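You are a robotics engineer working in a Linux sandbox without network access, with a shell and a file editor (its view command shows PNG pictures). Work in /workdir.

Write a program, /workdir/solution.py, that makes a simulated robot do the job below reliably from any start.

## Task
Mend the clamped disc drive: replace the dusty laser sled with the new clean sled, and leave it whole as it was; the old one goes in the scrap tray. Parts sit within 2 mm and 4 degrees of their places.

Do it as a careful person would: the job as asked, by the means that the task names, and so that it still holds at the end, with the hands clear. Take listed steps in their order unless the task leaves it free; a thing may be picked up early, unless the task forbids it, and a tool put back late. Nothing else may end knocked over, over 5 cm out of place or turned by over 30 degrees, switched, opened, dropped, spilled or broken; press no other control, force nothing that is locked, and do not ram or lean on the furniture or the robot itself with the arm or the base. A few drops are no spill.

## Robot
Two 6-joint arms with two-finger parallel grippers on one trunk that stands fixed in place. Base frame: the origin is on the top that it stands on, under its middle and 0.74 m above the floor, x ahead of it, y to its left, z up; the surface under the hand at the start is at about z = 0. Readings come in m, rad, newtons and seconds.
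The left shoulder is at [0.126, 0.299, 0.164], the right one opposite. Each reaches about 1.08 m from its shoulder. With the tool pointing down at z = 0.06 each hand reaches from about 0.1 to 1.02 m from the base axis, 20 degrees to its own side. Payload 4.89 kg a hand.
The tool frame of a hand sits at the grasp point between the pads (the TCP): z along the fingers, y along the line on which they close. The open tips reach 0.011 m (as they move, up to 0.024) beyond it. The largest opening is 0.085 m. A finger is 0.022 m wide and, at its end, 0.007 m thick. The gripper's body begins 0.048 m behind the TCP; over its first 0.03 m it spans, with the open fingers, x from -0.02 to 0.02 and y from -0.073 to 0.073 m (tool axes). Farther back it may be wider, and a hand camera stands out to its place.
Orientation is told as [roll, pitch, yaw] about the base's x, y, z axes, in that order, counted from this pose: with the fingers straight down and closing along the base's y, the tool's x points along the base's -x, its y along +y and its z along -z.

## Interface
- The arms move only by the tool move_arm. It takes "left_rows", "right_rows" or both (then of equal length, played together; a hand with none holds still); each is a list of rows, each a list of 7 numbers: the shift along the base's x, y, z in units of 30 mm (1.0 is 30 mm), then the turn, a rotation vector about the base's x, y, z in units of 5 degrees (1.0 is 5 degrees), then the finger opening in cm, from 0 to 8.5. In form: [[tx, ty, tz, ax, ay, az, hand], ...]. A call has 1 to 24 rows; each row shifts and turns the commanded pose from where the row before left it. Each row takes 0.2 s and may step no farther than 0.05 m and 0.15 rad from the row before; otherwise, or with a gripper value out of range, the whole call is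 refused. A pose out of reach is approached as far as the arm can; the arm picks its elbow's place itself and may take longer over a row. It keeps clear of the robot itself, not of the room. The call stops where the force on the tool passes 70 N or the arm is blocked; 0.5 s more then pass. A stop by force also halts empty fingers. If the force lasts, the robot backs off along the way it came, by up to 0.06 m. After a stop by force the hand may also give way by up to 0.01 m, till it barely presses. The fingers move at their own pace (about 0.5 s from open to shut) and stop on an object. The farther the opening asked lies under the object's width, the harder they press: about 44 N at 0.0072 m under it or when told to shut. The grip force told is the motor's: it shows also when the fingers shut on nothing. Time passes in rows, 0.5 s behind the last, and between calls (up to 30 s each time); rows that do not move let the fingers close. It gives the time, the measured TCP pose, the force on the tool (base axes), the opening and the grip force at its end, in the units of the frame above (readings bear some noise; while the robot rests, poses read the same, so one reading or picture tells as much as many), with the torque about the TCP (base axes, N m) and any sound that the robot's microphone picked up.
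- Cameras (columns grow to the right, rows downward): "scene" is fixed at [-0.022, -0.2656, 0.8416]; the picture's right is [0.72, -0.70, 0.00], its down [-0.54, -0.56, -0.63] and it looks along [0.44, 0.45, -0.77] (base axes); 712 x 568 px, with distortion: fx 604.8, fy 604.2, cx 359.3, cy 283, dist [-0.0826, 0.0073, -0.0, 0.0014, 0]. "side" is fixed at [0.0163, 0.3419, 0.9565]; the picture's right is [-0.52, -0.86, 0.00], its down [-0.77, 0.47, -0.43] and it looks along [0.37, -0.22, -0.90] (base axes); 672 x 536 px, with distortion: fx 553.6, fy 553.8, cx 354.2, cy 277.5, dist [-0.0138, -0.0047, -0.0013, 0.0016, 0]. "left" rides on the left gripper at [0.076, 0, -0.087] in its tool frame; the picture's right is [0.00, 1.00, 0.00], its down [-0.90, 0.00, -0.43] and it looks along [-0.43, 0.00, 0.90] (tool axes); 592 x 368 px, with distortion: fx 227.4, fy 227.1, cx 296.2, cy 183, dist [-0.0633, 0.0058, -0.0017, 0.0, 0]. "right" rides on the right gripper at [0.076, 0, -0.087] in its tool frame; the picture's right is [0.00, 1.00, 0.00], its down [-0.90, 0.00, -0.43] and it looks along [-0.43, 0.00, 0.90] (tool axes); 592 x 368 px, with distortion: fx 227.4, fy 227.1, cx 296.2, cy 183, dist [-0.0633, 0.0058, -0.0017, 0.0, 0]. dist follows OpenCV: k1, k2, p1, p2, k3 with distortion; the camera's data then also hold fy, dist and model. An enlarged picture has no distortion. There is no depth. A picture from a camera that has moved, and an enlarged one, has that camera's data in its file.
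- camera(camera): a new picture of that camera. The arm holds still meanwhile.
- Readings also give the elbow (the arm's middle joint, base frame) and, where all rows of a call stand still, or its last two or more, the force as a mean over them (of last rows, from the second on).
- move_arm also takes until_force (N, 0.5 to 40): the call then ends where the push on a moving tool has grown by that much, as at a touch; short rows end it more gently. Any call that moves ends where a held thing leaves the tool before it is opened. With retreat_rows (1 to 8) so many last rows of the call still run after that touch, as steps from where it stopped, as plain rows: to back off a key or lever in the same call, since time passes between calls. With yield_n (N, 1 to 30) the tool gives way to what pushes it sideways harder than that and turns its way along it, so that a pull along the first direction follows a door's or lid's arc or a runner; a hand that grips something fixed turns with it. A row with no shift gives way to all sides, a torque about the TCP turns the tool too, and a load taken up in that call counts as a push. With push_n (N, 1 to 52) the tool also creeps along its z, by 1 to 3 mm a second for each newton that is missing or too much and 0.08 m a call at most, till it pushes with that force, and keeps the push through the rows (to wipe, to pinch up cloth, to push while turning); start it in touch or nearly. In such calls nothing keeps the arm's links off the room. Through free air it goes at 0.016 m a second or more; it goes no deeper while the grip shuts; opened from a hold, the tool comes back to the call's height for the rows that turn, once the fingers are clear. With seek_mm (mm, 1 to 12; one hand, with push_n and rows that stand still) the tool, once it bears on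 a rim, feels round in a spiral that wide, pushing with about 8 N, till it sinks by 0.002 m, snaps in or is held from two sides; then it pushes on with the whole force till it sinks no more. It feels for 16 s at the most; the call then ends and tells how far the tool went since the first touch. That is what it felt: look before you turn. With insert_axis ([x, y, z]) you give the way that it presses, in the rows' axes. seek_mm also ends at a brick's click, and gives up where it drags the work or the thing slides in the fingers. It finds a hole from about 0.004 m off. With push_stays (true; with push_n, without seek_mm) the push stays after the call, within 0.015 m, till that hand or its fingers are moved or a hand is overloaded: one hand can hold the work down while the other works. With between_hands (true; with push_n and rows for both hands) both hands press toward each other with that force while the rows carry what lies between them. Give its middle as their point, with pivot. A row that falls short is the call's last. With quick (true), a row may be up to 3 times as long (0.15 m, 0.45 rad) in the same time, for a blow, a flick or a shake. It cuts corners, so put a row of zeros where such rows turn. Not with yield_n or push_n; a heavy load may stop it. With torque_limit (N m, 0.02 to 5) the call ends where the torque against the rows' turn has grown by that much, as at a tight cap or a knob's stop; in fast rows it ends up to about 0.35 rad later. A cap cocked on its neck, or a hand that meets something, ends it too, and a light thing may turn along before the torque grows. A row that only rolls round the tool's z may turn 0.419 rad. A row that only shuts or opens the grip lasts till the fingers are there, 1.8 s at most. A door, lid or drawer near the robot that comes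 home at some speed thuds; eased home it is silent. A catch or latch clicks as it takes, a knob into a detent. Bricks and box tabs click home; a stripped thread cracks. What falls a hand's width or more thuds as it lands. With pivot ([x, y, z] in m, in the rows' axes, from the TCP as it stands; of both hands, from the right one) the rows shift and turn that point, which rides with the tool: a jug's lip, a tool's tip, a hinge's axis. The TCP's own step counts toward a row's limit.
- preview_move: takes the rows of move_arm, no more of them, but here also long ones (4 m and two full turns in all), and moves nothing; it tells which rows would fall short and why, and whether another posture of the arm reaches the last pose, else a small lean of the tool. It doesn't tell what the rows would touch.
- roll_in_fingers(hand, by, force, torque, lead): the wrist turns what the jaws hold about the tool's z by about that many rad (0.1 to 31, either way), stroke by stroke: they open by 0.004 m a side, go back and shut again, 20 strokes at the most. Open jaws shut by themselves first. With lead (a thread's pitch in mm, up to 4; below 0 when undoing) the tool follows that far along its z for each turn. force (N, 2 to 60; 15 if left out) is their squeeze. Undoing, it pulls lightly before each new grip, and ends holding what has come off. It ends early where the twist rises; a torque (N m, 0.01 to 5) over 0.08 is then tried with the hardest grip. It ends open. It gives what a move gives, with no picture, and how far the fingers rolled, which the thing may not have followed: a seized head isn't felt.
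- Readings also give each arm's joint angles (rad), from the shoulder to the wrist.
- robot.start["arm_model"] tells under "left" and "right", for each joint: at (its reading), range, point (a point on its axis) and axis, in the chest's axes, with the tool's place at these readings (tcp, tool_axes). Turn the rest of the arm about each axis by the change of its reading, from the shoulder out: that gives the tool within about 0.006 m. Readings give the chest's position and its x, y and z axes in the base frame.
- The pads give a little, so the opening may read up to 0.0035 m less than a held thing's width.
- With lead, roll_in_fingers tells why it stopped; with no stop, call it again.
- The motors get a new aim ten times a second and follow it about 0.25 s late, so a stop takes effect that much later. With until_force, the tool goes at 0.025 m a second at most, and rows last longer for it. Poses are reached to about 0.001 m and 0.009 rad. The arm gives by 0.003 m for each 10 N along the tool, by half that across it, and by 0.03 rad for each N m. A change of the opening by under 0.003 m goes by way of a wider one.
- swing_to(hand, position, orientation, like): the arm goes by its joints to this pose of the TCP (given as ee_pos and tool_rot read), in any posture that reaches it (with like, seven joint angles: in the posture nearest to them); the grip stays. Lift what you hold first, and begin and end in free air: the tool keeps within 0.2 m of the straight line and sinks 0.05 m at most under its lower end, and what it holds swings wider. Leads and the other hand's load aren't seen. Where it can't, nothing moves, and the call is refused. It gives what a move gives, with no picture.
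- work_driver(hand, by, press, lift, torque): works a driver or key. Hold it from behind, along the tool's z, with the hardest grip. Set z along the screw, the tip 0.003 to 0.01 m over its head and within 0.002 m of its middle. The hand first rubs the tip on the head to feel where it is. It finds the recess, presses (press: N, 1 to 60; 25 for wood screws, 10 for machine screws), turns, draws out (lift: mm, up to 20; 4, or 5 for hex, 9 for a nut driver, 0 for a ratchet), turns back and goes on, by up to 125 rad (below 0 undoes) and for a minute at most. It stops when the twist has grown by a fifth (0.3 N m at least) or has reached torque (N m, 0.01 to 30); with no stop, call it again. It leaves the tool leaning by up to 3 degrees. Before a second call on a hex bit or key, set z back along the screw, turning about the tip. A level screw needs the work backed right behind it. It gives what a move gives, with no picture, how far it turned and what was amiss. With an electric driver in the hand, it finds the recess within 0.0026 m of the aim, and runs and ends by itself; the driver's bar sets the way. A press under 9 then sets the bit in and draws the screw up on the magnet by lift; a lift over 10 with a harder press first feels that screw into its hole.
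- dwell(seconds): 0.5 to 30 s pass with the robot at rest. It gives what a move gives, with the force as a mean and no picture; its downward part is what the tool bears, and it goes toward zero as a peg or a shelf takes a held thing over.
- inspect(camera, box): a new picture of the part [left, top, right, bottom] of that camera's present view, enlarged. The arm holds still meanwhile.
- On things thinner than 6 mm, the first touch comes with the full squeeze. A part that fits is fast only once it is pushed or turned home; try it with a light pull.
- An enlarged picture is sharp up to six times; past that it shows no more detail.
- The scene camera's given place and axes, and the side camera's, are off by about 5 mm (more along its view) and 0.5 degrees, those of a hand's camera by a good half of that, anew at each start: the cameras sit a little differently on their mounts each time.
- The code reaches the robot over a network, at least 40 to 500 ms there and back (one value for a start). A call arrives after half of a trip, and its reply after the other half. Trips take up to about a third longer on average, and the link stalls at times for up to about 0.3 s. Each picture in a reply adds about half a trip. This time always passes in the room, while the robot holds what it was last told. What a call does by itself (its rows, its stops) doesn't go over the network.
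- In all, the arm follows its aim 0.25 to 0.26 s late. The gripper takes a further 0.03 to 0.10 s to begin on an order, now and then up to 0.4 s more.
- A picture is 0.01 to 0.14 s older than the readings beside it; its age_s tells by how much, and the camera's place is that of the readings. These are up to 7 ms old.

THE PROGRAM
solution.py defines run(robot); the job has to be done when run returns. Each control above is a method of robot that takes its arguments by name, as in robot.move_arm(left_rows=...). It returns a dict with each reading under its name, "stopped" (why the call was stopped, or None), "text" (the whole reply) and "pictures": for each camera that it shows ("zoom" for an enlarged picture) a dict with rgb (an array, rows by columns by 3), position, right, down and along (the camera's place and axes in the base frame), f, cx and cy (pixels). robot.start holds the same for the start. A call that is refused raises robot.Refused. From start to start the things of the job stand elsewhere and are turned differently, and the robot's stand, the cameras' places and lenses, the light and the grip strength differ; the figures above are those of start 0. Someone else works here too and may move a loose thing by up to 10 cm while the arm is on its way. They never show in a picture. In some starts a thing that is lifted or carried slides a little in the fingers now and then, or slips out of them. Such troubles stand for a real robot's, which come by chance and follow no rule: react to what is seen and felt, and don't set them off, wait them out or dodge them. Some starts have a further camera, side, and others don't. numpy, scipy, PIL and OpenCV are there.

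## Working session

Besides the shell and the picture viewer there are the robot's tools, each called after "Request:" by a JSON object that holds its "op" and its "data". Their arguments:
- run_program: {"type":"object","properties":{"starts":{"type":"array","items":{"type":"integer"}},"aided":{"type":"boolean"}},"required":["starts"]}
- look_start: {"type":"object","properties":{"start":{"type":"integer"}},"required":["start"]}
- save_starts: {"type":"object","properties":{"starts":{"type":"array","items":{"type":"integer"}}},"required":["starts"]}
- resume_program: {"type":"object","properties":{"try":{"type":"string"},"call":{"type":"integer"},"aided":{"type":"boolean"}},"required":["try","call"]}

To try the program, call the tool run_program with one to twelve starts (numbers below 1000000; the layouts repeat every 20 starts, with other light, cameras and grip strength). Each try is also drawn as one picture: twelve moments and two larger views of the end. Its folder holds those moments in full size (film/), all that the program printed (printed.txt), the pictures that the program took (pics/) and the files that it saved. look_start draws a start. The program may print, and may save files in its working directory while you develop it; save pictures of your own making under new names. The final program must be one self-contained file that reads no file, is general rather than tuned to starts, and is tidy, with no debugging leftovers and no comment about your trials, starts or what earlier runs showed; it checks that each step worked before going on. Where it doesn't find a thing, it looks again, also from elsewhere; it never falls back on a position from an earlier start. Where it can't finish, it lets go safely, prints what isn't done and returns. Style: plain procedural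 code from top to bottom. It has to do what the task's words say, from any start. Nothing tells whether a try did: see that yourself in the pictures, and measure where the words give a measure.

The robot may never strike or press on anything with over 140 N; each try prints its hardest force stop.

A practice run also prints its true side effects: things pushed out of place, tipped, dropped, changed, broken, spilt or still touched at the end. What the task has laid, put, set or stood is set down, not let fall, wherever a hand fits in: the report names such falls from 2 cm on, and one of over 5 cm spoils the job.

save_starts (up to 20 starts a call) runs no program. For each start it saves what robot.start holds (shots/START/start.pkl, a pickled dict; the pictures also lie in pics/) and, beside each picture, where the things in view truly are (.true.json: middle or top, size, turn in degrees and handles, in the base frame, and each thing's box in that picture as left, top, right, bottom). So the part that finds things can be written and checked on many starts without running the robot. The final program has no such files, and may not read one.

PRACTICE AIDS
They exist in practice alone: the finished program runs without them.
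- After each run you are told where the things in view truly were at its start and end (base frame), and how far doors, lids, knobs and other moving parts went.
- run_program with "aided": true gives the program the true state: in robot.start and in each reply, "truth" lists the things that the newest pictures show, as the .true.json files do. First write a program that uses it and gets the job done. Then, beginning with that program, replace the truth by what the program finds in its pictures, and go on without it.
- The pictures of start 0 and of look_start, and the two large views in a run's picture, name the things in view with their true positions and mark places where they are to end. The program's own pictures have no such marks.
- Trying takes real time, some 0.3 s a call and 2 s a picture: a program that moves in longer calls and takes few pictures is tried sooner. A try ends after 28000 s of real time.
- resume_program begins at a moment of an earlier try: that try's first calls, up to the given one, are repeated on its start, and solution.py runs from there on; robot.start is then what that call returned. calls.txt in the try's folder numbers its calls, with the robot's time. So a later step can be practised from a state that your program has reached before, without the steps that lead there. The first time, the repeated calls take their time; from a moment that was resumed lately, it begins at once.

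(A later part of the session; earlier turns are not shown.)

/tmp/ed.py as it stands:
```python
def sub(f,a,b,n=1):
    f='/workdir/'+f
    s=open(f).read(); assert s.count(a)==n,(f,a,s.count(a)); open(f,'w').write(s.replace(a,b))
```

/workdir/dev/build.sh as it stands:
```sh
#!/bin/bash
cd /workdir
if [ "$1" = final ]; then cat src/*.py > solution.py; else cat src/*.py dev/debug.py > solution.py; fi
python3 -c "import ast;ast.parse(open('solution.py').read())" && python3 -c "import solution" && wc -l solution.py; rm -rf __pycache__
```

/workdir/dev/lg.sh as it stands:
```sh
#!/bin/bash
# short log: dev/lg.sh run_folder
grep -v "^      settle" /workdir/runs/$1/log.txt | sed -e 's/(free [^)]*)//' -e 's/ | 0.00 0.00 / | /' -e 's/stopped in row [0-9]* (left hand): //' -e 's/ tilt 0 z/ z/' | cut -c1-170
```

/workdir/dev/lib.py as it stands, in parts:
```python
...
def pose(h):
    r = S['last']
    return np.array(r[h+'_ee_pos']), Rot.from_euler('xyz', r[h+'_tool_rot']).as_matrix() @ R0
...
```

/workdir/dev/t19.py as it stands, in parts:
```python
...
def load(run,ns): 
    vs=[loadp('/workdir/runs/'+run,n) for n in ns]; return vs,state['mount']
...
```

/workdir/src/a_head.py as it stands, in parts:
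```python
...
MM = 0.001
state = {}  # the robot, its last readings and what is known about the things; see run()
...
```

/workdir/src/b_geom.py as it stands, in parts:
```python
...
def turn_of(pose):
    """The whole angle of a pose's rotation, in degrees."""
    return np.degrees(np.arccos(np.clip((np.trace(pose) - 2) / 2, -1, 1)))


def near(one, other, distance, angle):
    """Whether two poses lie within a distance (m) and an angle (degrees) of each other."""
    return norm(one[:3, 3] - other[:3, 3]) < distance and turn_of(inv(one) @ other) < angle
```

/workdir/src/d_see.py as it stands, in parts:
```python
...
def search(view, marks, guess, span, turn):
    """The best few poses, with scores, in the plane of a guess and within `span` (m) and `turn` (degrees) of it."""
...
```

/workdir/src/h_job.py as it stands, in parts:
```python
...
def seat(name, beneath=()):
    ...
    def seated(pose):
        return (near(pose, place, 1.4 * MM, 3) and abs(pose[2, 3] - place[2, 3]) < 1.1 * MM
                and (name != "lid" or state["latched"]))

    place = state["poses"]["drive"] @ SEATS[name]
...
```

```bash
cd /workdir; dev/lg.sh 027_start3315 | cut -c1-150; grep -h "sits" runs/02[67]*/log.txt | sort | awk '{print $2,$3,$4,$5}' | tr '\n' ';'
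```

```text
  sight lid p2 355.64 169.18 39.89 | -0.28 -0.00 -0.02 q 1.00
  measure lid p4 355.78 169.50 39.01 | -0.00  q 1.00 0.98 J0.99 J0.99 
CAL 356.07 171.28 35.14 | 0.01  mount 1.93 -1.82 3.53 | -0.10 -0.08 -0.02 q 1.00 0.97 0.99 1.00 0.98 0.96 0.95 J0.95 
  sight scrap tray p13 320.76 340.74 23.71 | -5.31 0.71 179.50 q 0.94 0.94
  measure scrap tray p15 320.47 343.90 24.29 | -0.04  q 1.00 1.00 1.00 J1.00 J1.00 
  sight bar mat p17 464.97 369.94 3.52 | -0.47 0.18 -0.20 q 0.53 1.00
  measure bar mat p19 465.47 369.95 1.85 | -0.10  q 0.53 1.00 1.00 J1.00 J1.00 
  sight block mat p22 None q 0.35 0.26 0.26 0.34
  sight block mat p24 383.51 -181.78 4.26 | -0.13 -0.01 -0.10 q 0.87 0.54
  measure block mat p26 383.62 -181.34 2.06 | -0.05  q 0.55 1.00 1.00 J1.00 J1.00 
  sight clean sled p28 349.05 -147.40 7.20 | -2.15 0.06 -14.13 q 1.00
  measure clean sled p30 348.93 -146.49 7.94 | -13.98  q 1.00 1.00 J1.00 J1.00 
  measure clean sled p32 348.86 -146.49 7.84 | -13.99  q 1.00 1.00 J0.83 J0.83 
PLAN clean sled t 67.7 #62 pv 2 hand  0.00 0.00 -13.99 ->  0.00 0.00 -0.05 54 to 299.86 -141.27 17.36 | -0.05
    #72 [0.3489, -0.1466, 0.0234] F [-0.6, -0.2, 1.1] gap 0.0545 [] TOUCH
  picked p33 gap 0.042 lacking -0.2 q 1.00
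  in hand p34 change 0.19 0.34 0.15 | 0.90 -0.35 -0.12 q 1.00 1.00 0.27 0.10 
  in hand p35 change 0.01 -0.00 -0.02 | -0.03 0.09 -0.02 q 1.00 1.00 0.22 0.16 
    #91 [0.2999, -0.1416, 0.0361] F [-0.7, 0.1, -0.1] gap 0.042 [] TOUCH
  set down True miss 0.11 -0.41 0.61 | 0.18 -0.15 0.03
  measure clean sled p37 299.88 -142.26 17.59 | 0.07  q 1.00 1.00 J0.85 J0.85 
  measure lid p39 356.06 171.22 35.68 | -0.05  q 0.99 0.98 J0.99 J0.99 
PLAN lid t 125.3 #106 pv 2 hand  0.00 0.00 89.95 ->  0.00 0.00 89.95 22 to 420.32 -181.37 16.96 | -0.05
    #116 [0.3588, 0.1718, 0.0608] F [0.0, -0.4, 0.6] gap 0.0219 [] TOUCH
    #125 [0.3585, 0.1717, 0.0716] F [-0.3, -0.7, -0.8] gap 0.0027 ['heard: pop'] 
  picked p40 gap 0.0027 lacking 0.0 q 0.95
    #127 [0.397, -0.0411, 0.0886] F [0.2, -0.3, 0.4] gap 0.0004 [] the held thing left the tool; the commanded pose is now the meas
lid: it slipped out of the fingers
  measure lid p41 FAILED  q  
  sight lid p43 380.25 66.44 22.64 | 16.45 -0.03 -0.13 q 0.96
  measure lid p45 380.32 66.62 23.35 | 16.37 0.09 -0.12  q 0.97 1.00 J0.98 
PLAN lid t 166.7 #141 pv 2 hand  0.10 -16.37 89.85 ->  0.00 0.00 89.95 22 to 420.32 -181.37 16.96 | -0.05
  picked p46 gap 0.0026 lacking 0.0 q 0.92
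  in hand p47 change -0.08 1.74 -0.67 | 0.32 -0.28 -0.10 q 1.00 1.00 0.44 0.21 
  in hand p48 change 0.00 -0.02 0.01 | -0.00 -0.00 0.02 q 1.00 1.00 0.52 0.41 
    #181 [0.4237, -0.1833, 0.0458] F [0.8, 0.2, 0.1] gap 0.0026 [] TOUCH
  set down True miss -0.17 0.19 1.02 | -0.08 -0.17 0.09
  measure lid p50 420.78 -182.73 17.23 | 0.10  q 0.99 0.99 J0.99 J0.98 
  measure deck plate p52 335.35 171.50 32.42 | -0.40  q 1.00 1.00 J1.00 J1.00 
PLAN deck plate t 237.2 #200 pv 2 hand  0.00 0.00 -0.40 ->  0.00 0.00 -0.10 64 to 465.90 333.75 18.05 | -0.10
    #214 [0.3355, 0.1725, 0.043] F [-0.1, 0.5, 1.3] gap 0.0641 [] TOUCH
  picked p53 gap 0.0519 lacking -0.0 q 1.00
    #228 [0.4596, 0.3244, 0.0755] F [-0.6, -0.8, -0.6] gap 0.0431 [] the held thing left the tool; the commanded pose is now the meas
deck plate: it slipped out of the fingers
  measure deck plate p55 432.02 270.28 16.08 | 7.03 3.55 23.19  q 0.98 1.00 J0.99 
PLAN deck plate t 282.8 #237 pv 2 hand  7.03 3.55 23.19 ->  0.00 0.00 -0.10 64 to 465.90 333.75 18.05 | -0.10
    #259 [0.4336, 0.2696, 0.039] F [-0.7, 1.2, -4.8] gap 0.052 [] 
  picked p56 gap 0.052 lacking -0.0 q 0.90
  in hand p57 change -0.14 0.38 -0.54 | 1.27 -25.65 -0.96 q 0.94 0.46 0.94 0.94 
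  in hand p57 LOST q  
    #280 [0.4737, 0.3336, 0.0323] F [0.5, -0.1, 0.7] gap 0.052 [] TOUCH
  set down True miss -0.15 0.30 -0.07 | -0.12 0.00 -0.01
  measure deck plate p59 465.99 333.14 18.22 | -0.01  q 1.00 1.00 J1.00 J1.00 
  measure dusty sled p61 319.64 171.45 30.12 | 0.07  q 1.00 1.00 J0.81 J0.83 
  measure scrap tray p63 320.37 344.04 24.20 | -0.05  q 1.00 1.00 1.00 J1.00 J1.00 
PLAN dusty sled t 354.6 #299 pv 2 hand  0.00 0.00 0.07 ->  0.00 0.00 0.00 54 to 320.37 344.04 9.00 | 0.00
    #311 [0.3191, 0.1718, 0.0454] F [-0.4, 0.6, 0.3] gap 0.0542 [] TOUCH
  picked p64 gap 0.0423 lacking -0.0 q 1.00
  in hand p65 change 0.47 0.35 0.38 | -0.34 -0.45 -0.09 q 1.00 1.00 0.20 0.21 
  in hand p66 change 0.02 -0.00 -0.02 | 0.07 0.03 0.00 q 1.00 1.00 0.17 0.19 
    #329 [0.3202, 0.3436, 0.0268] F [0.4, 0.1, -0.1] gap 0.0423 [] TOUCH
  set down True miss 0.15 -0.13 0.05 | -0.39 0.09 -0.21
  measure dusty sled p68 320.49 343.36 8.44 | -0.07  q 1.00 1.00 J1.00 J1.00 
  measure scrap tray p70 320.45 343.96 23.86 | -0.07  q 1.00 1.00 1.00 J1.00 J1.00 
  measure clean sled p72 299.57 -142.18 18.42 | 0.04  q 1.00 1.00 J0.82 J0.80 
PLAN clean sled t 437.3 #348 pv 2 hand  0.00 0.00 0.04 ->  0.00 0.00 0.01 54 to 319.57 171.28 29.94 | 0.01
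  picked p73 gap 0.0419 lacking -0.0 q 1.00
  in hand p74 change 0.56 0.35 -1.12 | -0.41 -0.43 -0.35 q 1.00 1.00 0.22 0.14 
  in hand p75 change 0.06 -0.01 -0.04 | 0.02 -0.17 -0.01 q 0.99 0.99 0.34 0.32 
    #377 [0.3193, 0.1707, 0.0495] F [0.1, -0.4, -0.2] gap 0.0419 [] TOUCH
  set down True miss 0.03 -0.40 0.40 | 0.01 0.04 0.03
  measure clean sled p77 319.27 170.18 29.62 | 0.23  q 1.00 1.00 J1.00 J1.00 
The clean sled sits 1.2 mm and 0.2 degrees from its place.
  measure deck plate p79 465.98 333.19 18.10 | -0.01  q 1.00 1.00 J1.00 J1.00 
PLAN deck plate t 494.6 #393 pv 2 hand  0.00 0.00 -0.01 ->  0.00 0.00 0.01 64 to 335.57 171.28 32.04 | 0.01
  picked p80 gap 0.052 lacking 0.0 q 0.96
  in hand p81 change 0.89 0.43 0.22 | -0.79 -0.51 -0.31 q 1.00 0.52 0.40 0.21 
  in hand p82 change -0.00 0.01 -0.01 | -0.01 -0.01 0.00 q 1.00 1.00 1.00 0.14 
    #424 [0.335, 0.1705, 0.0515] F [0.1, -0.6, 0.3] gap 0.052 [] TOUCH
  in hand p83 change 0.04 0.02 -4.07 | 0.10 -0.19 -0.04 q 1.00 1.00 1.00 0.54 
  in hand p84 change 0.02 -0.00 -0.04 | 0.04 -0.06 -0.00 q 1.00 1.00 1.00 0.18 
    #435 [0.3348, 0.1706, 0.0517] F [0.0, -0.1, 0.2] gap 0.052 [] TOUCH
  set down True miss -0.02 -0.09 0.56 | -0.09 -0.09 0.04
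  measure deck plate p86 335.21 170.26 32.43 | 0.02  q 1.00 1.00 J1.00 J1.00 
  window p87 True -0.23 -1.16 0.00 | 0.27 q 1.00 
The deck plate sits 1.1 mm and 0.0 degrees from its place.
  measure lid p89 420.71 -182.68 17.17 | 0.14  q 0.99 0.99 J0.99 J0.98 
PLAN lid t 563.0 #451 pv 2 hand  0.00 0.00 -89.86 ->  0.00 0.00 -89.99 22 to 356.07 171.28 35.14 | 0.01
  picked p90 gap 0.0029 lacking 0.0 q 0.96
  in hand p91 change 0.32 0.11 0.61 | 0.10 0.21 -0.16 q 0.98 0.98 0.45 0.25 
  in hand p92 change -0.01 0.05 -0.03 | -0.10 -0.01 0.13 q 0.98 0.98 0.57 0.25 
    #483 [0.3593, 0.1715, 0.0635] F [0.5, -0.3, 0.8] gap 0.0029 [] TOUCH
    #485 [0.359, 0.1706, 0.0632] F [0.4, 1.0, 5.5] gap 0.0029 [] 
    #486 [0.3592, 0.1706, 0.0631] F [-0.7, 1.2, 7.4] gap 0.0029 [] 
    #487 [0.3591, 0.1705, 0.0629] F [1.7, 3.2, 10.0] gap 0.0029 [] 
    #488 [0.359, 0.1712, 0.0623] F [0.1, 1.0, 12.1] gap 0.0029 ['heard: snap'] 
  set down True miss -0.08 0.08 0.36 | 0.00 -0.20 -0.05
  measure lid p94 356.03 171.18 34.80 | -0.08  q 0.99 1.00 J0.92 J0.90 
The lid sits 0.3 mm and 0.1 degrees from its place.
  measure dusty sled p96 320.28 343.09 9.05 | -0.06  q 1.00 1.00 J0.82 J0.78 
  measure scrap tray p98 320.56 343.99 24.11 | 179.97  q 1.00 1.00 1.00 J1.00 J1.00 
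The drive is mended, and the dusty sled lies in the scrap tray.
clean sled sits 0.2;clean sled sits 0.2;clean sled sits 0.3;clean sled sits 0.3;clean sled sits 0.3;clean sled sits 0.4;clean sled sits 0.4;clean sled sits 0.4;clean sled sits 0.4;clean sled sits 0.5;clean sled sits 0.5;clean sled sits 0.5;clean sled sits 0.5;clean sled sits 0.5;clean sled sits 0.6;clean sled sits 0.6;clean sled sits 0.6;clean sled sits 0.6;clean sled sits 0.6;clean sled sits 0.7;clean sled sits 0.7;clean sled sits 0.8;clean sled sits 0.8;clean sled sits 0.9;clean sled sits 1.2;clean sled sits 1.2;clean sled sits 1.3;deck plate sits 0.2;deck plate sits 0.2;deck plate sits 0.3;deck plate sits 0.3;deck plate sits 0.3;deck plate sits 0.4;deck plate sits 0.4;deck plate sits 0.4;deck plate sits 0.5;deck plate sits 0.5;deck plate sits 0.5;deck plate sits 0.5;deck plate sits 0.6;deck plate sits 0.7;deck plate sits 0.7;deck plate sits 0.7;deck plate sits 0.8;deck plate sits 0.8;deck plate sits 0.8;deck plate sits 0.8;deck plate sits 0.9;deck plate sits 1.0;deck plate sits 1.0;deck plate sits 1.1;deck plate sits 1.1;lid sits 0.0 mm;lid sits 0.1 mm;lid sits 0.1 mm;lid sits 0.2 mm;lid sits 0.2 mm;lid sits 0.2 mm;lid sits 0.3 mm;lid sits 0.3 mm;lid sits 0.3 mm;lid sits 0.3 mm;lid sits 0.3 mm;lid sits 0.3 mm;lid sits 0.3 mm;lid sits 0.3 mm;lid sits 0.4 mm;lid sits 0.4 mm;lid sits 0.4 mm;lid sits 0.4 mm;lid sits 0.5 mm;lid sits 0.5 mm;lid sits 0.5 mm;lid sits 0.5 mm;lid sits 0.5 mm;lid sits 0.5 mm;
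```

```bash
cd /workdir; python3 - <<'E'
import json,glob
for f in sorted(glob.glob('shots/*/pics/*scene*.true.json'))[:3]:
    print(f, json.dumps(json.load(open(f)))[:1500])
E
ls shots | head -30
```

```text
shots/0/pics/000_scene.true.json {"time_s": 0.0, "things": [{"name": "clean sled", "centre": [0.347, -0.157, 0.006], "size": [0.042, 0.024, 0.006], "yaw": -115.0, "tilt": 0, "foot_top_z": [0.003, 0.009], "box": [474, 457, 499, 487]}, {"name": "taped drive lid", "centre": [0.356, 0.172, 0.043], "size": [0.132, 0.13, 0.023], "yaw": -90.0, "tilt": 0, "foot_top_z": [0.031, 0.054], "box": [279, 280, 391, 373]}, {"name": "drv scrap", "top": [0.32, 0.345, 0.004], "size": [0.094, 0.124], "yaw": -90.0}, {"name": "leaflet", "centre": [0.615, 0.044, 0.133], "size": [0.42, 0.193, 0.265], "yaw": -91.0, "tilt": 0, "foot_top_z": [0.0, 0.265], "box": [370, 172, 613, 404]}, {"name": "scrap tray", "centre": [0.32, 0.345, 0.013], "size": [0.1, 0.13, 0.025], "yaw": -90.0, "tilt": 0, "foot_top_z": [0.0, 0.025], "box": [210, 249, 298, 322]}]}
shots/1/pics/000_scene.true.json {"time_s": 0.0, "things": [{"name": "clean sled", "centre": [0.301, -0.122, 0.006], "size": [0.042, 0.024, 0.006], "yaw": -91.0, "tilt": 0, "foot_top_z": [0.003, 0.009], "box": [465, 237, 482, 249]}, {"name": "taped drive lid", "centre": [0.356, 0.222, 0.043], "size": [0.132, 0.13, 0.023], "yaw": -90.0, "tilt": 0, "foot_top_z": [0.031, 0.054], "box": [295, 264, 361, 328]}, {"name": "drv scrap", "top": [0.32, 0.395, 0.004], "size": [0.094, 0.124], "yaw": -90.0}, {"name": "leaflet", "centre": [0.616, 0.116, 0.133], "size": [0.42, 0.193, 0.265], "yaw": -87.0, "tilt": 0, "foot_top_z": [0.0, 0.265], "box": [195, 85, 388, 295]}, {"name": "scrap tray", "centre": [0.32, 0.395, 0.013], "size": [0.1, 0.13, 0.025], "yaw": -90.0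, "tilt": 0, "foot_top_z": [0.0, 0.025], "box": [246, 323, 330, 392]}]}
shots/10/pics/000_scene.true.json {"time_s": 0.0, "things": [{"name": "clean sled", "centre": [0.356, -0.18, 0.006], "size": [0.042, 0.024, 0.006], "yaw": -87.0, "tilt": 0, "foot_top_z": [0.003, 0.009], "box": [416, 421, 433, 438]}, {"name": "taped drive lid", "centre": [0.356, 0.172, 0.043], "size": [0.132, 0.13, 0.023], "yaw": -90.0, "tilt": 0, "foot_top_z": [0.031, 0.054], "box": [330, 286, 394, 329]}, {"name": "drv scrap", "top": [0.32, 0.345, 0.004], "size": [0.094, 0.124], "yaw": -90.0}, {"name": "leaflet", "centre": [0.599, 0.042, 0.133], "size": [0.42, 0.193, 0.265], "yaw": -83.0, "tilt": 0, "foot_top_z": [0.0, 0.265], "box": [394, 238, 564, 404]}]}
0
1
10
11
12
13
14
15
16
17
18
19
2
3
4
5
6
7
8
9
```

```bash
cd /workdir; cat > /tmp/bias.py <<'E'
import glob,re,numpy as np
A=[]
for f in sorted(glob.glob('runs/02[67]*/log.txt')):
    L=open(f).read().splitlines(); out=[]
    for i,l in enumerate(L):
        if l.startswith('PLAN'): pl=l
        if l.startswith('  set down True') and L[i+1].startswith('  measure') and 'FAILED' not in L[i+1]:
            name=re.match(r'PLAN (.*?) t ',pl).group(1)
            to=np.array([float(x) for x in pl.split(' to ')[1].split()[:2]]); yaw=float(pl.split('->')[1].split()[2])
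            miss=np.array([float(x) for x in l.split('miss ')[1].split()[:2]])
            m=np.array([float(x) for x in re.search(r'p\d+ (\S+) (\S+)',L[i+1]).groups()])
            if name!='lid':
                out.append('%s%s %5.2f %5.2f (%5.2f %5.2f)'%(name[:2],'*' if abs(yaw)>20 else ' ',*(m-to-miss),*miss)); A.append((f,name,*(m-to-miss),*miss))
    print(f[14:-8],' | '.join(out))
R=np.array([a[2:] for a in A]); print('rms',np.sqrt((R**2).mean(0)),'mean',R.mean(0))
res=[]
for f in set(a[0] for a in A):
    r=np.array([a[2:4] for a in A if a[0]==f]); res+= [r[k]-r[:k].sum(0)/(k+0.5) for k in range(2,len(r))]
print('after learning',np.sqrt((np.array(res)**2).mean(0)))
E
python3 /tmp/bias.py
```

```text
1000 cl  -0.02 -0.28 (-0.09 -0.42) | de  -0.18 -0.28 ( 0.03  0.31) | du   0.51 -0.34 (-0.04 -0.05) | cl   0.50 -0.04 (-0.34  0.05) | de  -0.08 -0.14 ( 0.37  0.04) | de   0.44 -0.32 (-0.03 -0.10) | de   1.09  0.14 (-1.06  0.13)
1101 de* -0.51 -0.96 (-0.16 -0.34) | du   0.21 -0.13 ( 0.14 -0.11) | cl*  0.13 -0.33 (-0.04  0.48) | de  -0.15  0.56 ( 0.46 -0.18)
1202 de  -0.24  0.26 ( 0.11 -0.44) | du   0.12  0.30 (-0.01  0.16) | cl  -0.00  0.27 (-0.28 -0.20) | de  -0.28  0.20 (-0.38  0.32)
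1303 cl  -0.39  0.43 ( 0.37  0.12) | de  -0.04  0.10 (-0.07  0.49) | du   0.19  0.38 ( 0.23 -0.14) | cl  -0.23  0.24 ( 0.01 -0.43) | de   0.04  0.34 (-0.17  0.32)
1404 de   0.28  0.15 (-0.12  0.98) | du   0.64  0.11 (-0.02 -0.49) | cl   0.21  0.40 (-0.03 -0.03) | de  -0.17  0.15 (-0.28 -0.10)
1505 de  -0.28 -0.38 ( 0.04  0.37) | du   0.11 -0.29 (-0.05 -0.12) | cl  -0.24 -0.03 (-0.21 -0.03) | de  -0.19 -0.30 (-0.10 -0.27)
1606 de   0.19  0.01 ( 0.25  0.26) | du  -0.57 -0.03 ( 0.14  0.13) | cl   0.08  0.30 ( 0.03 -0.23) | de   0.13  0.52 (-0.31 -0.03)
1707 de   0.08  0.61 (-0.10 -0.37) | du   0.58  0.27 (-0.07 -0.09) | cl   0.08  0.25 ( 0.07  0.04) | de  -0.18  0.57 ( 0.12 -0.31)
1808 de   0.20 -0.14 ( 0.16  0.05) | du   0.72  0.21 ( 0.12  0.20) | cl   0.42 -0.00 (-0.41  0.10) | de   0.16 -0.30 ( 0.16 -0.07)
1909 cl   0.00  0.16 (-0.07  0.06) | de  -0.39  0.24 ( 0.00 -0.39) | cl  -0.54  0.51 (-0.16  0.34) | de  -0.18  0.46 (-0.16 -0.07)
2010 cl   0.35  0.29 (-0.39 -0.04) | de  -0.31 -0.28 ( 0.11 -0.16) | du   0.37  0.40 (-0.27  0.47) | cl*  0.38  0.97 (-0.37  0.16) | de  -0.23  0.19 (-0.10 -0.11)
2111 cl  -0.22  0.03 (-0.01 -0.38) | de  -0.22 -0.30 (-0.25  0.42) | du   0.22 -0.06 ( 0.12 -0.17) | cl   0.23 -0.51 ( 0.21  0.36) | de  -0.47 -0.25 (-0.21  0.30)
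2212 cl   0.18  0.20 (-0.27  0.11) | de  -0.02 -0.08 (-0.37 -0.01) | du   0.41  0.11 ( 0.58  0.26) | cl   0.20 -0.15 ( 0.00 -0.05) | de   0.13 -0.05 ( 0.16 -0.41)
2313 de  -0.33  0.44 ( 0.42 -0.08) | du  -0.36  0.34 (-0.01 -0.39) | cl  -0.63  0.27 (-0.23 -0.06) | de  -0.55  0.13 ( 0.35 -0.28)
2414 de  -0.22 -0.27 ( 0.26 -0.02) | du   0.11 -0.02 (-0.28  0.14) | cl  -0.18 -0.08 (-0.09  0.15) | de  -0.16 -0.11 ( 0.05  0.33)
2515 cl   0.46 -0.26 ( 0.08  0.01) | de  -0.07 -0.58 ( 0.04 -0.19) | du   0.27  0.21 ( 0.27 -0.12) | cl   0.46 -0.17 ( 0.27  0.20) | de  -0.01  0.28 (-0.34 -0.46)
2616 de  -0.45  0.16 ( 0.06 -0.30) | du  -0.24 -0.11 (-0.10  0.23) | cl  -0.18  0.12 (-0.40  0.08) | de  -0.25  0.28 (-0.23  0.16)
2717 cl   0.03  0.14 (-0.04  0.04) | de  -0.05  0.06 (-0.42 -0.12) | du   0.01 -0.20 ( 0.18  0.21) | cl  -0.02  0.20 (-0.27  0.30) | de   0.02  0.32 (-0.83  0.07)
2818 de  -1.14  0.13 (-0.17  0.35) | du   0.33  0.11 ( 0.51 -0.47) | cl   0.20  0.30 ( 0.28 -0.13) | de   0.32  0.22 (-0.25 -0.19)
2919 cl   0.37  0.26 ( 0.31 -0.26) | de   0.09 -0.01 (-0.04 -0.04) | du   0.76 -0.24 (-0.07  0.16) | cl   0.16  0.25 ( 0.09  0.27) | de   0.32  0.02 ( 0.13 -0.04)
3008 de   0.06  0.12 (-0.70  1.06) | du   0.44  0.19 (-0.11 -0.20) | cl  -0.24  0.36 (-0.17 -0.06) | de   0.09  0.69 ( 0.16 -0.64)
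3117 cl   0.37  0.62 ( 0.28 -0.08) | de  -0.17 -0.15 (-0.20 -0.11) | du  -0.07  0.41 (-0.37 -0.03) | cl   0.07  0.21 ( 0.34 -0.08) | de  -0.38  0.15 (-0.37 -0.36) | de  -0.08  0.01 (-0.01 -0.20)
3206 de  -0.62 -0.58 (-0.13  0.34) | du  -0.09 -0.55 (-0.12  0.32) | cl  -0.26 -0.49 (-0.06  0.29) | de  -0.37 -0.37 (-0.26  0.34)
3315 cl  -0.09 -0.58 ( 0.11 -0.41) | de   0.24 -0.91 (-0.15  0.30) | du  -0.03 -0.55 ( 0.15 -0.13) | cl  -0.33 -0.70 ( 0.03 -0.40) | de  -0.34 -0.93 (-0.02 -0.09)
rms [0.33785888 0.35416525 0.26475885 0.2889208 ] mean [ 0.00477064  0.03211009 -0.0466055   0.00091743]
after learning [0.29840251 0.27651822]
```

```bash
cd /workdir; python3 - <<'E'
exec(open('/tmp/ed.py').read())
sub('src/h_job.py','''        return (near(pose, place, 1.4 * MM, 3) and abs(pose[2, 3] - place[2, 3]) < 1.1 * MM
                and (name != "lid" or state["latched"]))
''','''        x, y, z = (pose - place)[:3, 3]
        return (max(np.hypot(x, y), abs(z)) < 1.1 * MM and turn_of(inv(place) @ pose) < 3
                and (name != "lid" or state["latched"]))
''')
E
dev/build.sh; rm -f runs/026*/*.pkl
```

```text
1184 solution.py
```

Request:
{"op": "run_program", "data": {"starts": [3315,4000,4021,4042,4063,4084,4105,4127,4148,4169,4190,4211]}}

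```text
start 3315: the program ran to its end; ended at 621 s after 481 calls; force stops 0; side effects: none; picture: runs/028_start3315/film.png
truly, at the start (base frame, m): clean sled middle [0.348, -0.146, 0.006], turned -104.0 degrees; taped drive lid middle [0.356, 0.172, 0.043], turned -90.0 degrees; drv scrap top [0.32, 0.345, 0.004], turned -90.0 degrees; leaflet middle [0.596, 0.074, 0.133], turned -82.0 degrees; scrap tray middle [0.32, 0.345, 0.013], turned -90.0 degrees
truly, at the end (base frame, m): clean sled middle [0.319, 0.171, 0.028], turned -90.0 degrees; taped drive lid middle [0.356, 0.172, 0.043], turned -90.0 degrees; dusty laser sled middle [0.32, 0.344, 0.007], turned -90.0 degrees; drv scrap top [0.321, 0.345, 0.004], turned -90.0 degrees; scrap tray middle [0.321, 0.345, 0.013], turned -90.0 degrees; fan motor middle [0.44, -0.544, 0.041], turned -90.0 degrees; heater coil middle [0.43, -0.645, 0.031], turned -90.0 degrees; intake grille middle [0.325, -0.56, 0.041], turned -90.0 degrees; lint filter middle [0.325, -0.61, 0.041], turned -90.0 degrees; nozzle grille middle [0.315, -0.66, 0.03], turned -90.0 degrees; leaflet middle [0.596, 0.074, 0.133], turned -82.0 degrees; leaflet middle [0.623, -0.88, 0.133], turned -90.0 degrees
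1.1/0.3 0.7/0.4 0.4/0.2 MENDED
END t 620.8 calls 481 pics 93 cpu 102

start 4000: the program ran to its end; ended at 723 s after 397 calls; force stops 0; side effects: none; picture: runs/028_start4000/film.png
truly, at the start (base frame, m): clean sled middle [0.347, -0.157, 0.006], turned -115.0 degrees; taped drive lid middle [0.356, 0.172, 0.043], turned -90.0 degrees; drv scrap top [0.32, 0.345, 0.004], turned -90.0 degrees; leaflet middle [0.615, 0.044, 0.133], turned -91.0 degrees; scrap tray middle [0.32, 0.345, 0.013], turned -90.0 degrees
truly, at the end (base frame, m): clean sled middle [0.319, 0.172, 0.028], turned -90.0 degrees; taped drive lid middle [0.356, 0.172, 0.043], turned -90.0 degrees; dusty laser sled middle [0.321, 0.345, 0.007], turned -90.0 degrees; drv scrap top [0.32, 0.345, 0.004], turned -90.0 degrees; scrap tray middle [0.32, 0.345, 0.013], turned -90.0 degrees; fan motor middle [0.44, -0.544, 0.041], turned -90.0 degrees; heater coil middle [0.43, -0.645, 0.031], turned -90.0 degrees; intake grille middle [0.325, -0.56, 0.041], turned -90.0 degrees; lint filter middle [0.325, -0.61, 0.041], turned -90.0 degrees; nozzle grille middle [0.315, -0.66, 0.03], turned -90.0 degrees; leaflet middle [0.623, -0.88, 0.133], turned -90.0 degrees
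clean sled: it is no longer where it was
0.4/0.2 0.9/0.3 0.5/0.2 MENDED
END t 723.0 calls 397 pics 94 cpu 97

start 4021: the program ran to its end; ended at 537 s after 365 calls; force stops 0; side effects: none; picture: runs/028_start4021/film.png
truly, at the start (base frame, m): clean sled middle [0.301, -0.122, 0.006], turned -91.0 degrees; taped drive lid middle [0.356, 0.222, 0.043], turned -90.0 degrees; drv scrap top [0.32, 0.395, 0.004], turned -90.0 degrees; leaflet middle [0.616, 0.116, 0.133], turned -87.0 degrees; scrap tray middle [0.32, 0.395, 0.013], turned -90.0 degrees
truly, at the end (base frame, m): clean sled middle [0.319, 0.221, 0.028], turned -90.0 degrees; taped drive lid middle [0.356, 0.222, 0.043], turned -90.0 degrees; dusty laser sled middle [0.32, 0.395, 0.007], turned -90.0 degrees; drv scrap top [0.32, 0.395, 0.004], turned -90.0 degrees; scrap tray middle [0.32, 0.395, 0.013], turned -90.0 degrees; fan motor middle [0.44, -0.494, 0.041], turned -90.0 degrees; heater coil middle [0.43, -0.595, 0.031], turned -90.0 degrees; lint filter middle [0.325, -0.56, 0.041], turned -90.0 degrees; intake grille middle [0.325, -0.51, 0.041], turned -90.0 degrees; nozzle grille middle [0.315, -0.61, 0.03], turned -90.0 degrees; leaflet middle [0.624, -0.83, 0.133], turned -90.0 degrees
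0.8/0.2 0.3/0.1 0.1/0.2 MENDED
END t 536.7 calls 365 pics 81 cpu 77

start 4042: the program ran to its end; ended at 536 s after 342 calls; force stops 0; side effects: none; picture: runs/028_start4042/film.png
truly, at the start (base frame, m): clean sled middle [0.337, -0.106, 0.006], turned -92.0 degrees; taped drive lid middle [0.356, 0.222, 0.043], turned -90.0 degrees; drv scrap top [0.32, 0.395, 0.004], turned -90.0 degrees; scrap tray middle [0.32, 0.395, 0.013], turned -90.0 degrees; leaflet middle [0.624, 0.121, 0.133], turned -91.0 degrees
truly, at the end (base frame, m): clean sled middle [0.319, 0.222, 0.028], turned -90.0 degrees; taped drive lid middle [0.356, 0.222, 0.043], turned -90.0 degrees; dusty laser sled middle [0.32, 0.395, 0.007], turned -90.0 degrees; drv scrap top [0.321, 0.394, 0.004], turned -90.0 degrees; scrap tray middle [0.321, 0.394, 0.013], turned -90.0 degrees; fan motor middle [0.44, -0.494, 0.041], turned -90.0 degrees; heater coil middle [0.43, -0.595, 0.031], turned -90.0 degrees; lint filter middle [0.325, -0.56, 0.041], turned -90.0 degrees; intake grille middle [0.325, -0.51, 0.041], turned -90.0 degrees; nozzle grille middle [0.315, -0.61, 0.03], turned -90.0 degrees; leaflet middle [0.623, -0.83, 0.133], turned -90.0 degrees
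0.7/0.1 0.7/0.1 0.3/0.0 MENDED
END t 535.8 calls 342 pics 81 cpu 80

start 4063: the program ran to its end; ended at 513 s after 403 calls; force stops 0; side effects: none; picture: runs/028_start4063/film.png
truly, at the start (base frame, m): clean sled middle [0.337, -0.107, 0.006], turned -107.0 degrees; taped drive lid middle [0.356, 0.222, 0.043], turned -90.0 degrees; drv scrap top [0.32, 0.395, 0.004], turned -90.0 degrees; scrap tray middle [0.32, 0.395, 0.013], turned -90.0 degrees; leaflet middle [0.622, 0.128, 0.133], turned -92.0 degrees
truly, at the end (base frame, m): clean sled middle [0.319, 0.222, 0.028], turned -90.0 degrees; taped drive lid middle [0.356, 0.222, 0.043], turned -90.0 degrees; dusty laser sled middle [0.319, 0.395, 0.007], turned 180.0 degrees; drv scrap top [0.32, 0.395, 0.004], turned -90.0 degrees; scrap tray middle [0.32, 0.395, 0.013], turned -90.0 degrees; fan motor middle [0.44, -0.494, 0.041], turned -90.0 degrees; heater coil middle [0.43, -0.595, 0.031], turned -90.0 degrees; lint filter middle [0.325, -0.56, 0.041], turned -90.0 degrees; intake grille middle [0.325, -0.51, 0.041], turned -90.0 degrees; nozzle grille middle [0.315, -0.61, 0.03], turned -90.0 degrees; leaflet middle [0.623, -0.83, 0.133], turned -90.0 degrees; leaflet middle [0.622, 0.128, 0.133], turned -92.0 degrees
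0.6/0.3 0.6/0.2 0.4/0.2 MENDED
END t 513.1 calls 403 pics 88 cpu 87

start 4084: the program ran to its end; ended at 576 s after 429 calls; force stops 0; side effects: none; picture: runs/028_start4084/film.png
truly, at the start (base frame, m): clean sled middle [0.299, -0.097, 0.016], turned -92.0 degrees; taped drive lid middle [0.356, 0.222, 0.043], turned -90.0 degrees; drv scrap top [0.32, 0.395, 0.004], turned -90.0 degrees; leaflet middle [0.624, 0.127, 0.133], turned -91.0 degrees; scrap tray middle [0.32, 0.395, 0.013], turned -90.0 degrees
truly, at the end (base frame, m): clean sled middle [0.319, 0.222, 0.028], turned -90.0 degrees; taped drive lid middle [0.356, 0.222, 0.043], turned -90.0 degrees; dusty laser sled middle [0.32, 0.394, 0.007], turned -90.0 degrees; drv scrap top [0.32, 0.395, 0.004], turned -90.0 degrees; scrap tray middle [0.32, 0.395, 0.013], turned -90.0 degrees; fan motor middle [0.44, -0.494, 0.041], turned -90.0 degrees; heater coil middle [0.43, -0.595, 0.031], turned -90.0 degrees; lint filter middle [0.325, -0.56, 0.041], turned -90.0 degrees; intake grille middle [0.325, -0.51, 0.041], turned -90.0 degrees; nozzle grille middle [0.315, -0.61, 0.03], turned -90.0 degrees; leaflet middle [0.623, -0.83, 0.133], turned -90.0 degrees; leaflet middle [0.624, 0.127, 0.133], turned -91.0 degrees
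0.7/0.4 0.7/0.0 0.2/0.0 MENDED
END t 576.0 calls 429 pics 81 cpu 79

start 4105: the program ran to its end; ended at 624 s after 359 calls; force stops 0; side effects: none; picture: runs/028_start4105/film.png
truly, at the start (base frame, m): clean sled middle [0.316, -0.042, 0.006], turned -71.0 degrees; taped drive lid middle [0.356, 0.322, 0.043], turned -90.0 degrees; drv scrap top [0.32, 0.495, 0.004], turned -90.0 degrees; leaflet middle [0.625, 0.215, 0.133], turned -90.0 degrees; scrap tray middle [0.32, 0.495, 0.013], turned -90.0 degrees
truly, at the end (base frame, m): clean sled middle [0.319, 0.322, 0.028], turned -90.0 degrees; taped drive lid middle [0.356, 0.322, 0.043], turned -90.0 degrees; dusty laser sled middle [0.319, 0.495, 0.007], turned -90.0 degrees; drv scrap top [0.32, 0.495, 0.004], turned -90.0 degrees; scrap tray middle [0.32, 0.495, 0.013], turned -90.0 degrees; heater coil middle [0.43, -0.495, 0.031], turned -90.0 degrees; lint filter middle [0.325, -0.46, 0.041], turned -90.0 degrees; fan motor middle [0.44, -0.394, 0.041], turned -90.0 degrees; nozzle grille middle [0.315, -0.51, 0.03], turned -90.0 degrees; leaflet middle [0.623, -0.73, 0.133], turned -90.0 degrees; intake grille middle [0.325, -0.41, 0.041], turned -90.0 degrees
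0.7/0.2 0.6/0.1 0.4/0.0 MENDED
END t 623.9 calls 359 pics 79 cpu 72

start 4127: the program ran to its end; ended at 540 s after 379 calls; force stops 0; side effects: none; picture: runs/028_start4127/film.png
truly, at the start (base frame, m): clean sled middle [0.318, -0.136, 0.006], turned -115.0 degrees; taped drive lid middle [0.356, 0.222, 0.043], turned -90.0 degrees; drv scrap top [0.32, 0.395, 0.004], turned -90.0 degrees; leaflet middle [0.605, 0.122, 0.133], turned -84.0 degrees; scrap tray middle [0.32, 0.395, 0.013], turned -90.0 degrees
truly, at the end (base frame, m): clean sled middle [0.319, 0.221, 0.028], turned -90.0 degrees; taped drive lid middle [0.356, 0.222, 0.043], turned -90.0 degrees; dusty laser sled middle [0.32, 0.395, 0.007], turned -90.0 degrees; drv scrap top [0.32, 0.396, 0.004], turned -90.0 degrees; scrap tray middle [0.32, 0.396, 0.013], turned -90.0 degrees; fan motor middle [0.44, -0.494, 0.041], turned -90.0 degrees; heater coil middle [0.43, -0.595, 0.031], turned -90.0 degrees; lint filter middle [0.325, -0.56, 0.041], turned -90.0 degrees; intake grille middle [0.325, -0.51, 0.041], turned -90.0 degrees; nozzle grille middle [0.315, -0.61, 0.03], turned -90.0 degrees; leaflet middle [0.623, -0.83, 0.133], turned -90.0 degrees; leaflet middle [0.605, 0.122, 0.133], turned -84.0 degrees
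0.9/0.1 1.2/0.0 0.2/0.1 MENDED
END t 539.7 calls 379 pics 81 cpu 74

start 4148: the program ran to its end; ended at 592 s after 407 calls; force stops 0; side effects: none; picture: runs/028_start4148/film.png
truly, at the start (base frame, m): clean sled middle [0.25, 0.06, 0.016], turned -90.0 degrees; taped drive lid middle [0.306, 0.372, 0.043], turned -90.0 degrees; drv scrap top [0.303, 0.198, 0.004], turned 67.0 degrees; scrap tray middle [0.303, 0.198, 0.013], turned 67.0 degrees; leaflet middle [0.558, 0.246, 0.133], turned -84.0 degrees
truly, at the end (base frame, m): clean sled middle [0.269, 0.371, 0.028], turned -90.0 degrees; taped drive lid middle [0.306, 0.372, 0.043], turned -90.0 degrees; dusty laser sled middle [0.303, 0.198, 0.007], turned -90.0 degrees; drv scrap top [0.303, 0.198, 0.004], turned 67.0 degrees; scrap tray middle [0.303, 0.198, 0.013], turned 67.0 degrees; leaflet middle [0.558, 0.246, 0.133], turned -84.0 degrees; leaflet middle [0.573, -0.68, 0.133], turned -90.0 degrees; heater coil middle [0.38, -0.445, 0.031], turned -90.0 degrees; fan motor middle [0.39, -0.344, 0.041], turned -90.0 degrees; nozzle grille middle [0.265, -0.46, 0.03], turned -90.0 degrees; lint filter middle [0.275, -0.41, 0.041], turned -90.0 degrees; intake grille middle [0.275, -0.36, 0.041], turned -90.0 degrees
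0.7/0.0 0.6/0.2 0.2/0.0 MENDED
END t 591.9 calls 407 pics 83 cpu 77

start 4169: the program ran to its end; ended at 722 s after 450 calls; force stops 0; side effects: none; picture: runs/028_start4169/film.png
truly, at the start (base frame, m): clean sled middle [0.342, -0.141, 0.006], turned -80.0 degrees; taped drive lid middle [0.356, 0.222, 0.043], turned -90.0 degrees; drv scrap top [0.32, 0.395, 0.004], turned -90.0 degrees; leaflet middle [0.603, 0.057, 0.133], turned -85.0 degrees; scrap tray middle [0.32, 0.395, 0.013], turned -90.0 degrees
truly, at the end (base frame, m): clean sled middle [0.319, 0.222, 0.028], turned -90.0 degrees; taped drive lid middle [0.356, 0.222, 0.043], turned -90.0 degrees; dusty laser sled middle [0.32, 0.394, 0.007], turned -90.0 degrees; drv scrap top [0.32, 0.395, 0.004], turned -90.0 degrees; scrap tray middle [0.32, 0.395, 0.013], turned -90.0 degrees; fan motor middle [0.44, -0.494, 0.041], turned -90.0 degrees; heater coil middle [0.43, -0.595, 0.031], turned -90.0 degrees; lint filter middle [0.325, -0.56, 0.041], turned -90.0 degrees; intake grille middle [0.325, -0.51, 0.041], turned -90.0 degrees; nozzle grille middle [0.315, -0.61, 0.03], turned -90.0 degrees; leaflet middle [0.623, -0.83, 0.133], turned -90.0 degrees
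0.6/0.2 1.0/0.3 0.5/0.0 MENDED
END t 721.4 calls 450 pics 88 cpu 91

start 4190: the program ran to its end; ended at 683 s after 436 calls; force stops 0; side effects: none; picture: runs/028_start4190/film.png
truly, at the start (base frame, m): clean sled middle [0.356, -0.18, 0.006], turned -87.0 degrees; taped drive lid middle [0.356, 0.172, 0.043], turned -90.0 degrees; drv scrap top [0.32, 0.345, 0.004], turned -90.0 degrees; leaflet middle [0.599, 0.042, 0.133], turned -83.0 degrees; scrap tray middle [0.32, 0.345, 0.013], turned -90.0 degrees
truly, at the end (base frame, m): clean sled middle [0.319, 0.172, 0.028], turned -90.0 degrees; taped drive lid middle [0.356, 0.172, 0.043], turned -90.0 degrees; dusty laser sled middle [0.32, 0.345, 0.007], turned -90.0 degrees; drv scrap top [0.32, 0.345, 0.004], turned -90.0 degrees; scrap tray middle [0.32, 0.345, 0.013], turned -90.0 degrees; fan motor middle [0.44, -0.544, 0.041], turned -90.0 degrees; heater coil middle [0.43, -0.645, 0.031], turned -90.0 degrees; intake grille middle [0.325, -0.56, 0.041], turned -90.0 degrees; lint filter middle [0.325, -0.61, 0.041], turned -90.0 degrees; nozzle grille middle [0.315, -0.66, 0.03], turned -90.0 degrees; leaflet middle [0.623, -0.88, 0.133], turned -90.0 degrees
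0.7/0.0 0.7/0.0 0.1/0.0 MENDED
END t 682.8 calls 436 pics 88 cpu 89

start 4211: the program ran to its end; ended at 570 s after 454 calls; force stops 0; side effects: none; picture: runs/028_start4211/film.png
truly, at the start (base frame, m): clean sled middle [0.341, -0.119, 0.006], turned -120.0 degrees; taped drive lid middle [0.356, 0.222, 0.043], turned -90.0 degrees; drv scrap top [0.32, 0.395, 0.004], turned -90.0 degrees; leaflet middle [0.608, 0.024, 0.133], turned -87.0 degrees; scrap tray middle [0.32, 0.395, 0.013], turned -90.0 degrees
truly, at the end (base frame, m): clean sled middle [0.319, 0.221, 0.028], turned -90.0 degrees; taped drive lid middle [0.356, 0.222, 0.043], turned -90.0 degrees; dusty laser sled middle [0.318, 0.394, 0.007], turned -180.0 degrees; drv scrap top [0.32, 0.394, 0.004], turned -90.0 degrees; scrap tray middle [0.32, 0.394, 0.013], turned -90.0 degrees; fan motor middle [0.44, -0.494, 0.041], turned -90.0 degrees; heater coil middle [0.43, -0.595, 0.031], turned -90.0 degrees; lint filter middle [0.325, -0.56, 0.041], turned -90.0 degrees; intake grille middle [0.325, -0.51, 0.041], turned -90.0 degrees; nozzle grille middle [0.315, -0.61, 0.03], turned -90.0 degrees; leaflet middle [0.623, -0.83, 0.133], turned -90.0 degrees
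0.7/0.4 0.8/0.0 0.3/0.0 MENDED
END t 569.8 calls 454 pics 88 cpu 86
```

```bash
cd /workdir; for r in 028_start4063 028_start4211; do dev/lg.sh $r | grep -A9 -B3 "PLAN dusty" | cut -c1-150; done; echo; grep -c PLAN runs/028*/log.txt | tr '\n' ' '; echo; grep -h "^    #" runs/02[678]*/log.txt | python3 -c "
import sys,re,numpy as np
F=[(np.linalg.norm(eval(re.search(r'F (\[.*?\])',l).group(1))),l) for l in sys.stdin]; F.sort(reverse=True)
for f,l in F[:5]: print(round(f,1),l[:110].rstrip())"; grep -h "heard" runs/02[678]*/log.txt | grep -o "heard: [^']*" | sort | uniq -c
```

```text
  measure deck plate p51 465.17 385.34 17.88 | 0.46  q 1.00 1.00 J1.00 J0.99 
  measure dusty sled p53 318.48 222.39 30.07 | 0.05  q 1.00 1.00 J1.00 J1.00 
  measure scrap tray p55 319.44 395.83 24.06 | -179.91  q 1.00 1.00 1.00 J1.00 J1.00 
PLAN dusty sled t 247.6 #209 pv 4 hand  0.00 0.00 0.05 ->  0.00 0.00 -90.00 54 to 319.44 395.83 8.86 | -90.00
    #222 [0.3188, 0.2236, 0.0456] F [-0.3, 1.6, -0.1] gap 0.0544 [] TOUCH
  picked p56 gap 0.0418 lacking -0.1 q 0.99
  in hand p57 change -0.14 0.45 -0.17 | 1.02 -0.73 -0.04 q 1.00 1.00 0.25 0.22 
  in hand p58 change -0.05 0.02 0.02 | 0.03 0.25 0.00 q 1.00 1.00 0.25 0.26 
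    #239 [0.3196, 0.3958, 0.0278] F [0.0, -0.1, 0.0] gap 0.0418 [] TOUCH
  set down True miss -0.32 0.38 0.56 | -0.04 0.33 -0.32
  measure dusty sled p60 318.77 396.29 7.19 | -90.34  q 1.00 1.00 J0.88 J0.90 
  measure scrap tray p62 319.65 395.61 23.90 | -179.94  q 1.00 1.00 1.00 J1.00 J1.00 
  measure clean sled p64 298.95 -88.93 17.15 | 0.04  q 1.00 1.00 J0.99 J1.00 
  measure deck plate p51 465.03 384.00 17.21 | 0.43  q 1.00 1.00 J0.88 J0.89 
  measure dusty sled p53 318.36 221.84 29.80 | 0.09  q 1.00 1.00 J1.00 J1.00 
  measure scrap tray p55 319.13 394.40 23.47 | 0.07  q 1.00 1.00 1.00 J1.00 J1.00 
PLAN dusty sled t 295.2 #252 pv 4 hand  0.00 0.00 0.09 ->  0.00 0.00 -90.00 54 to 319.13 394.40 8.27 | -90.00
    #261 [0.318, 0.2234, 0.0455] F [-0.3, 0.0, 0.0] gap 0.0542 [] TOUCH
  picked p56 gap 0.042 lacking -0.3 q 0.99
  in hand p57 change -0.18 0.11 0.57 | -1.30 -0.66 0.12 q 0.99 0.24 0.23 0.20 
  in hand p58 change -0.02 0.02 0.01 | 0.01 0.29 -0.02 q 1.00 0.24 0.28 0.23 
    #283 [0.3188, 0.3934, 0.027] F [0.3, 1.2, 0.7] gap 0.042 [] TOUCH
  set down True miss -0.29 -0.43 1.92 | 0.20 -0.09 0.01
  measure dusty sled p60 317.94 394.26 8.31 | -89.80  q 1.00 1.00 J1.00 J1.00 
  measure scrap tray p62 319.42 394.08 23.42 | -0.02  q 1.00 1.00 1.00 J1.00 J1.00 
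  measure clean sled p64 298.91 -91.28 16.56 | 0.14  q 1.00 1.00 J1.00 J1.00 

runs/028_start3315/log.txt:8 runs/028_start4000/log.txt:8 runs/028_start4021/log.txt:6 runs/028_start4042/log.txt:6 runs/028_start4063/log.txt:7 runs/028_start4084/log.txt:6 runs/028_start4105/log.txt:6 runs/028_start4127/log.txt:6 runs/028_start4148/log.txt:6 runs/028_start4169/log.txt:7 runs/028_start4190/log.txt:7 runs/028_start4211/log.txt:7 
14.9     #372 [0.3588, 0.2227, 0.062] F [-3.7, -5.2, 13.5] gap 0.003 ['heard: snap']
14.9     #421 [0.3593, 0.2219, 0.0615] F [-7.9, 7.2, 10.4] gap 0.0028 ['heard: snap']
14.9     #362 [0.3594, 0.222, 0.063] F [-6.8, 1.9, 13.1] gap 0.0029 ['heard: snap']
14.4     #412 [0.3591, 0.2219, 0.0636] F [-4.2, 6.5, 12.2] gap 0.0029 ['heard: snap']
13.7     #529 [0.3588, 0.2225, 0.0626] F [9.7, -2.2, 9.4] gap 0.003 ['heard: snap']
     37 heard: pop
     37 heard: snap
```

```bash
cd /workdir; sed -i "s/^DROP,MAXDROPS=.*/DROP,MAXDROPS={'clean sled':0.55,'dusty sled':0.5,'deck plate':0.4,'lid':0.15},6/" dev/debug.py; dev/build.sh; rm -f runs/02[78]*/*.pkl
```

```text
1184 solution.py
```

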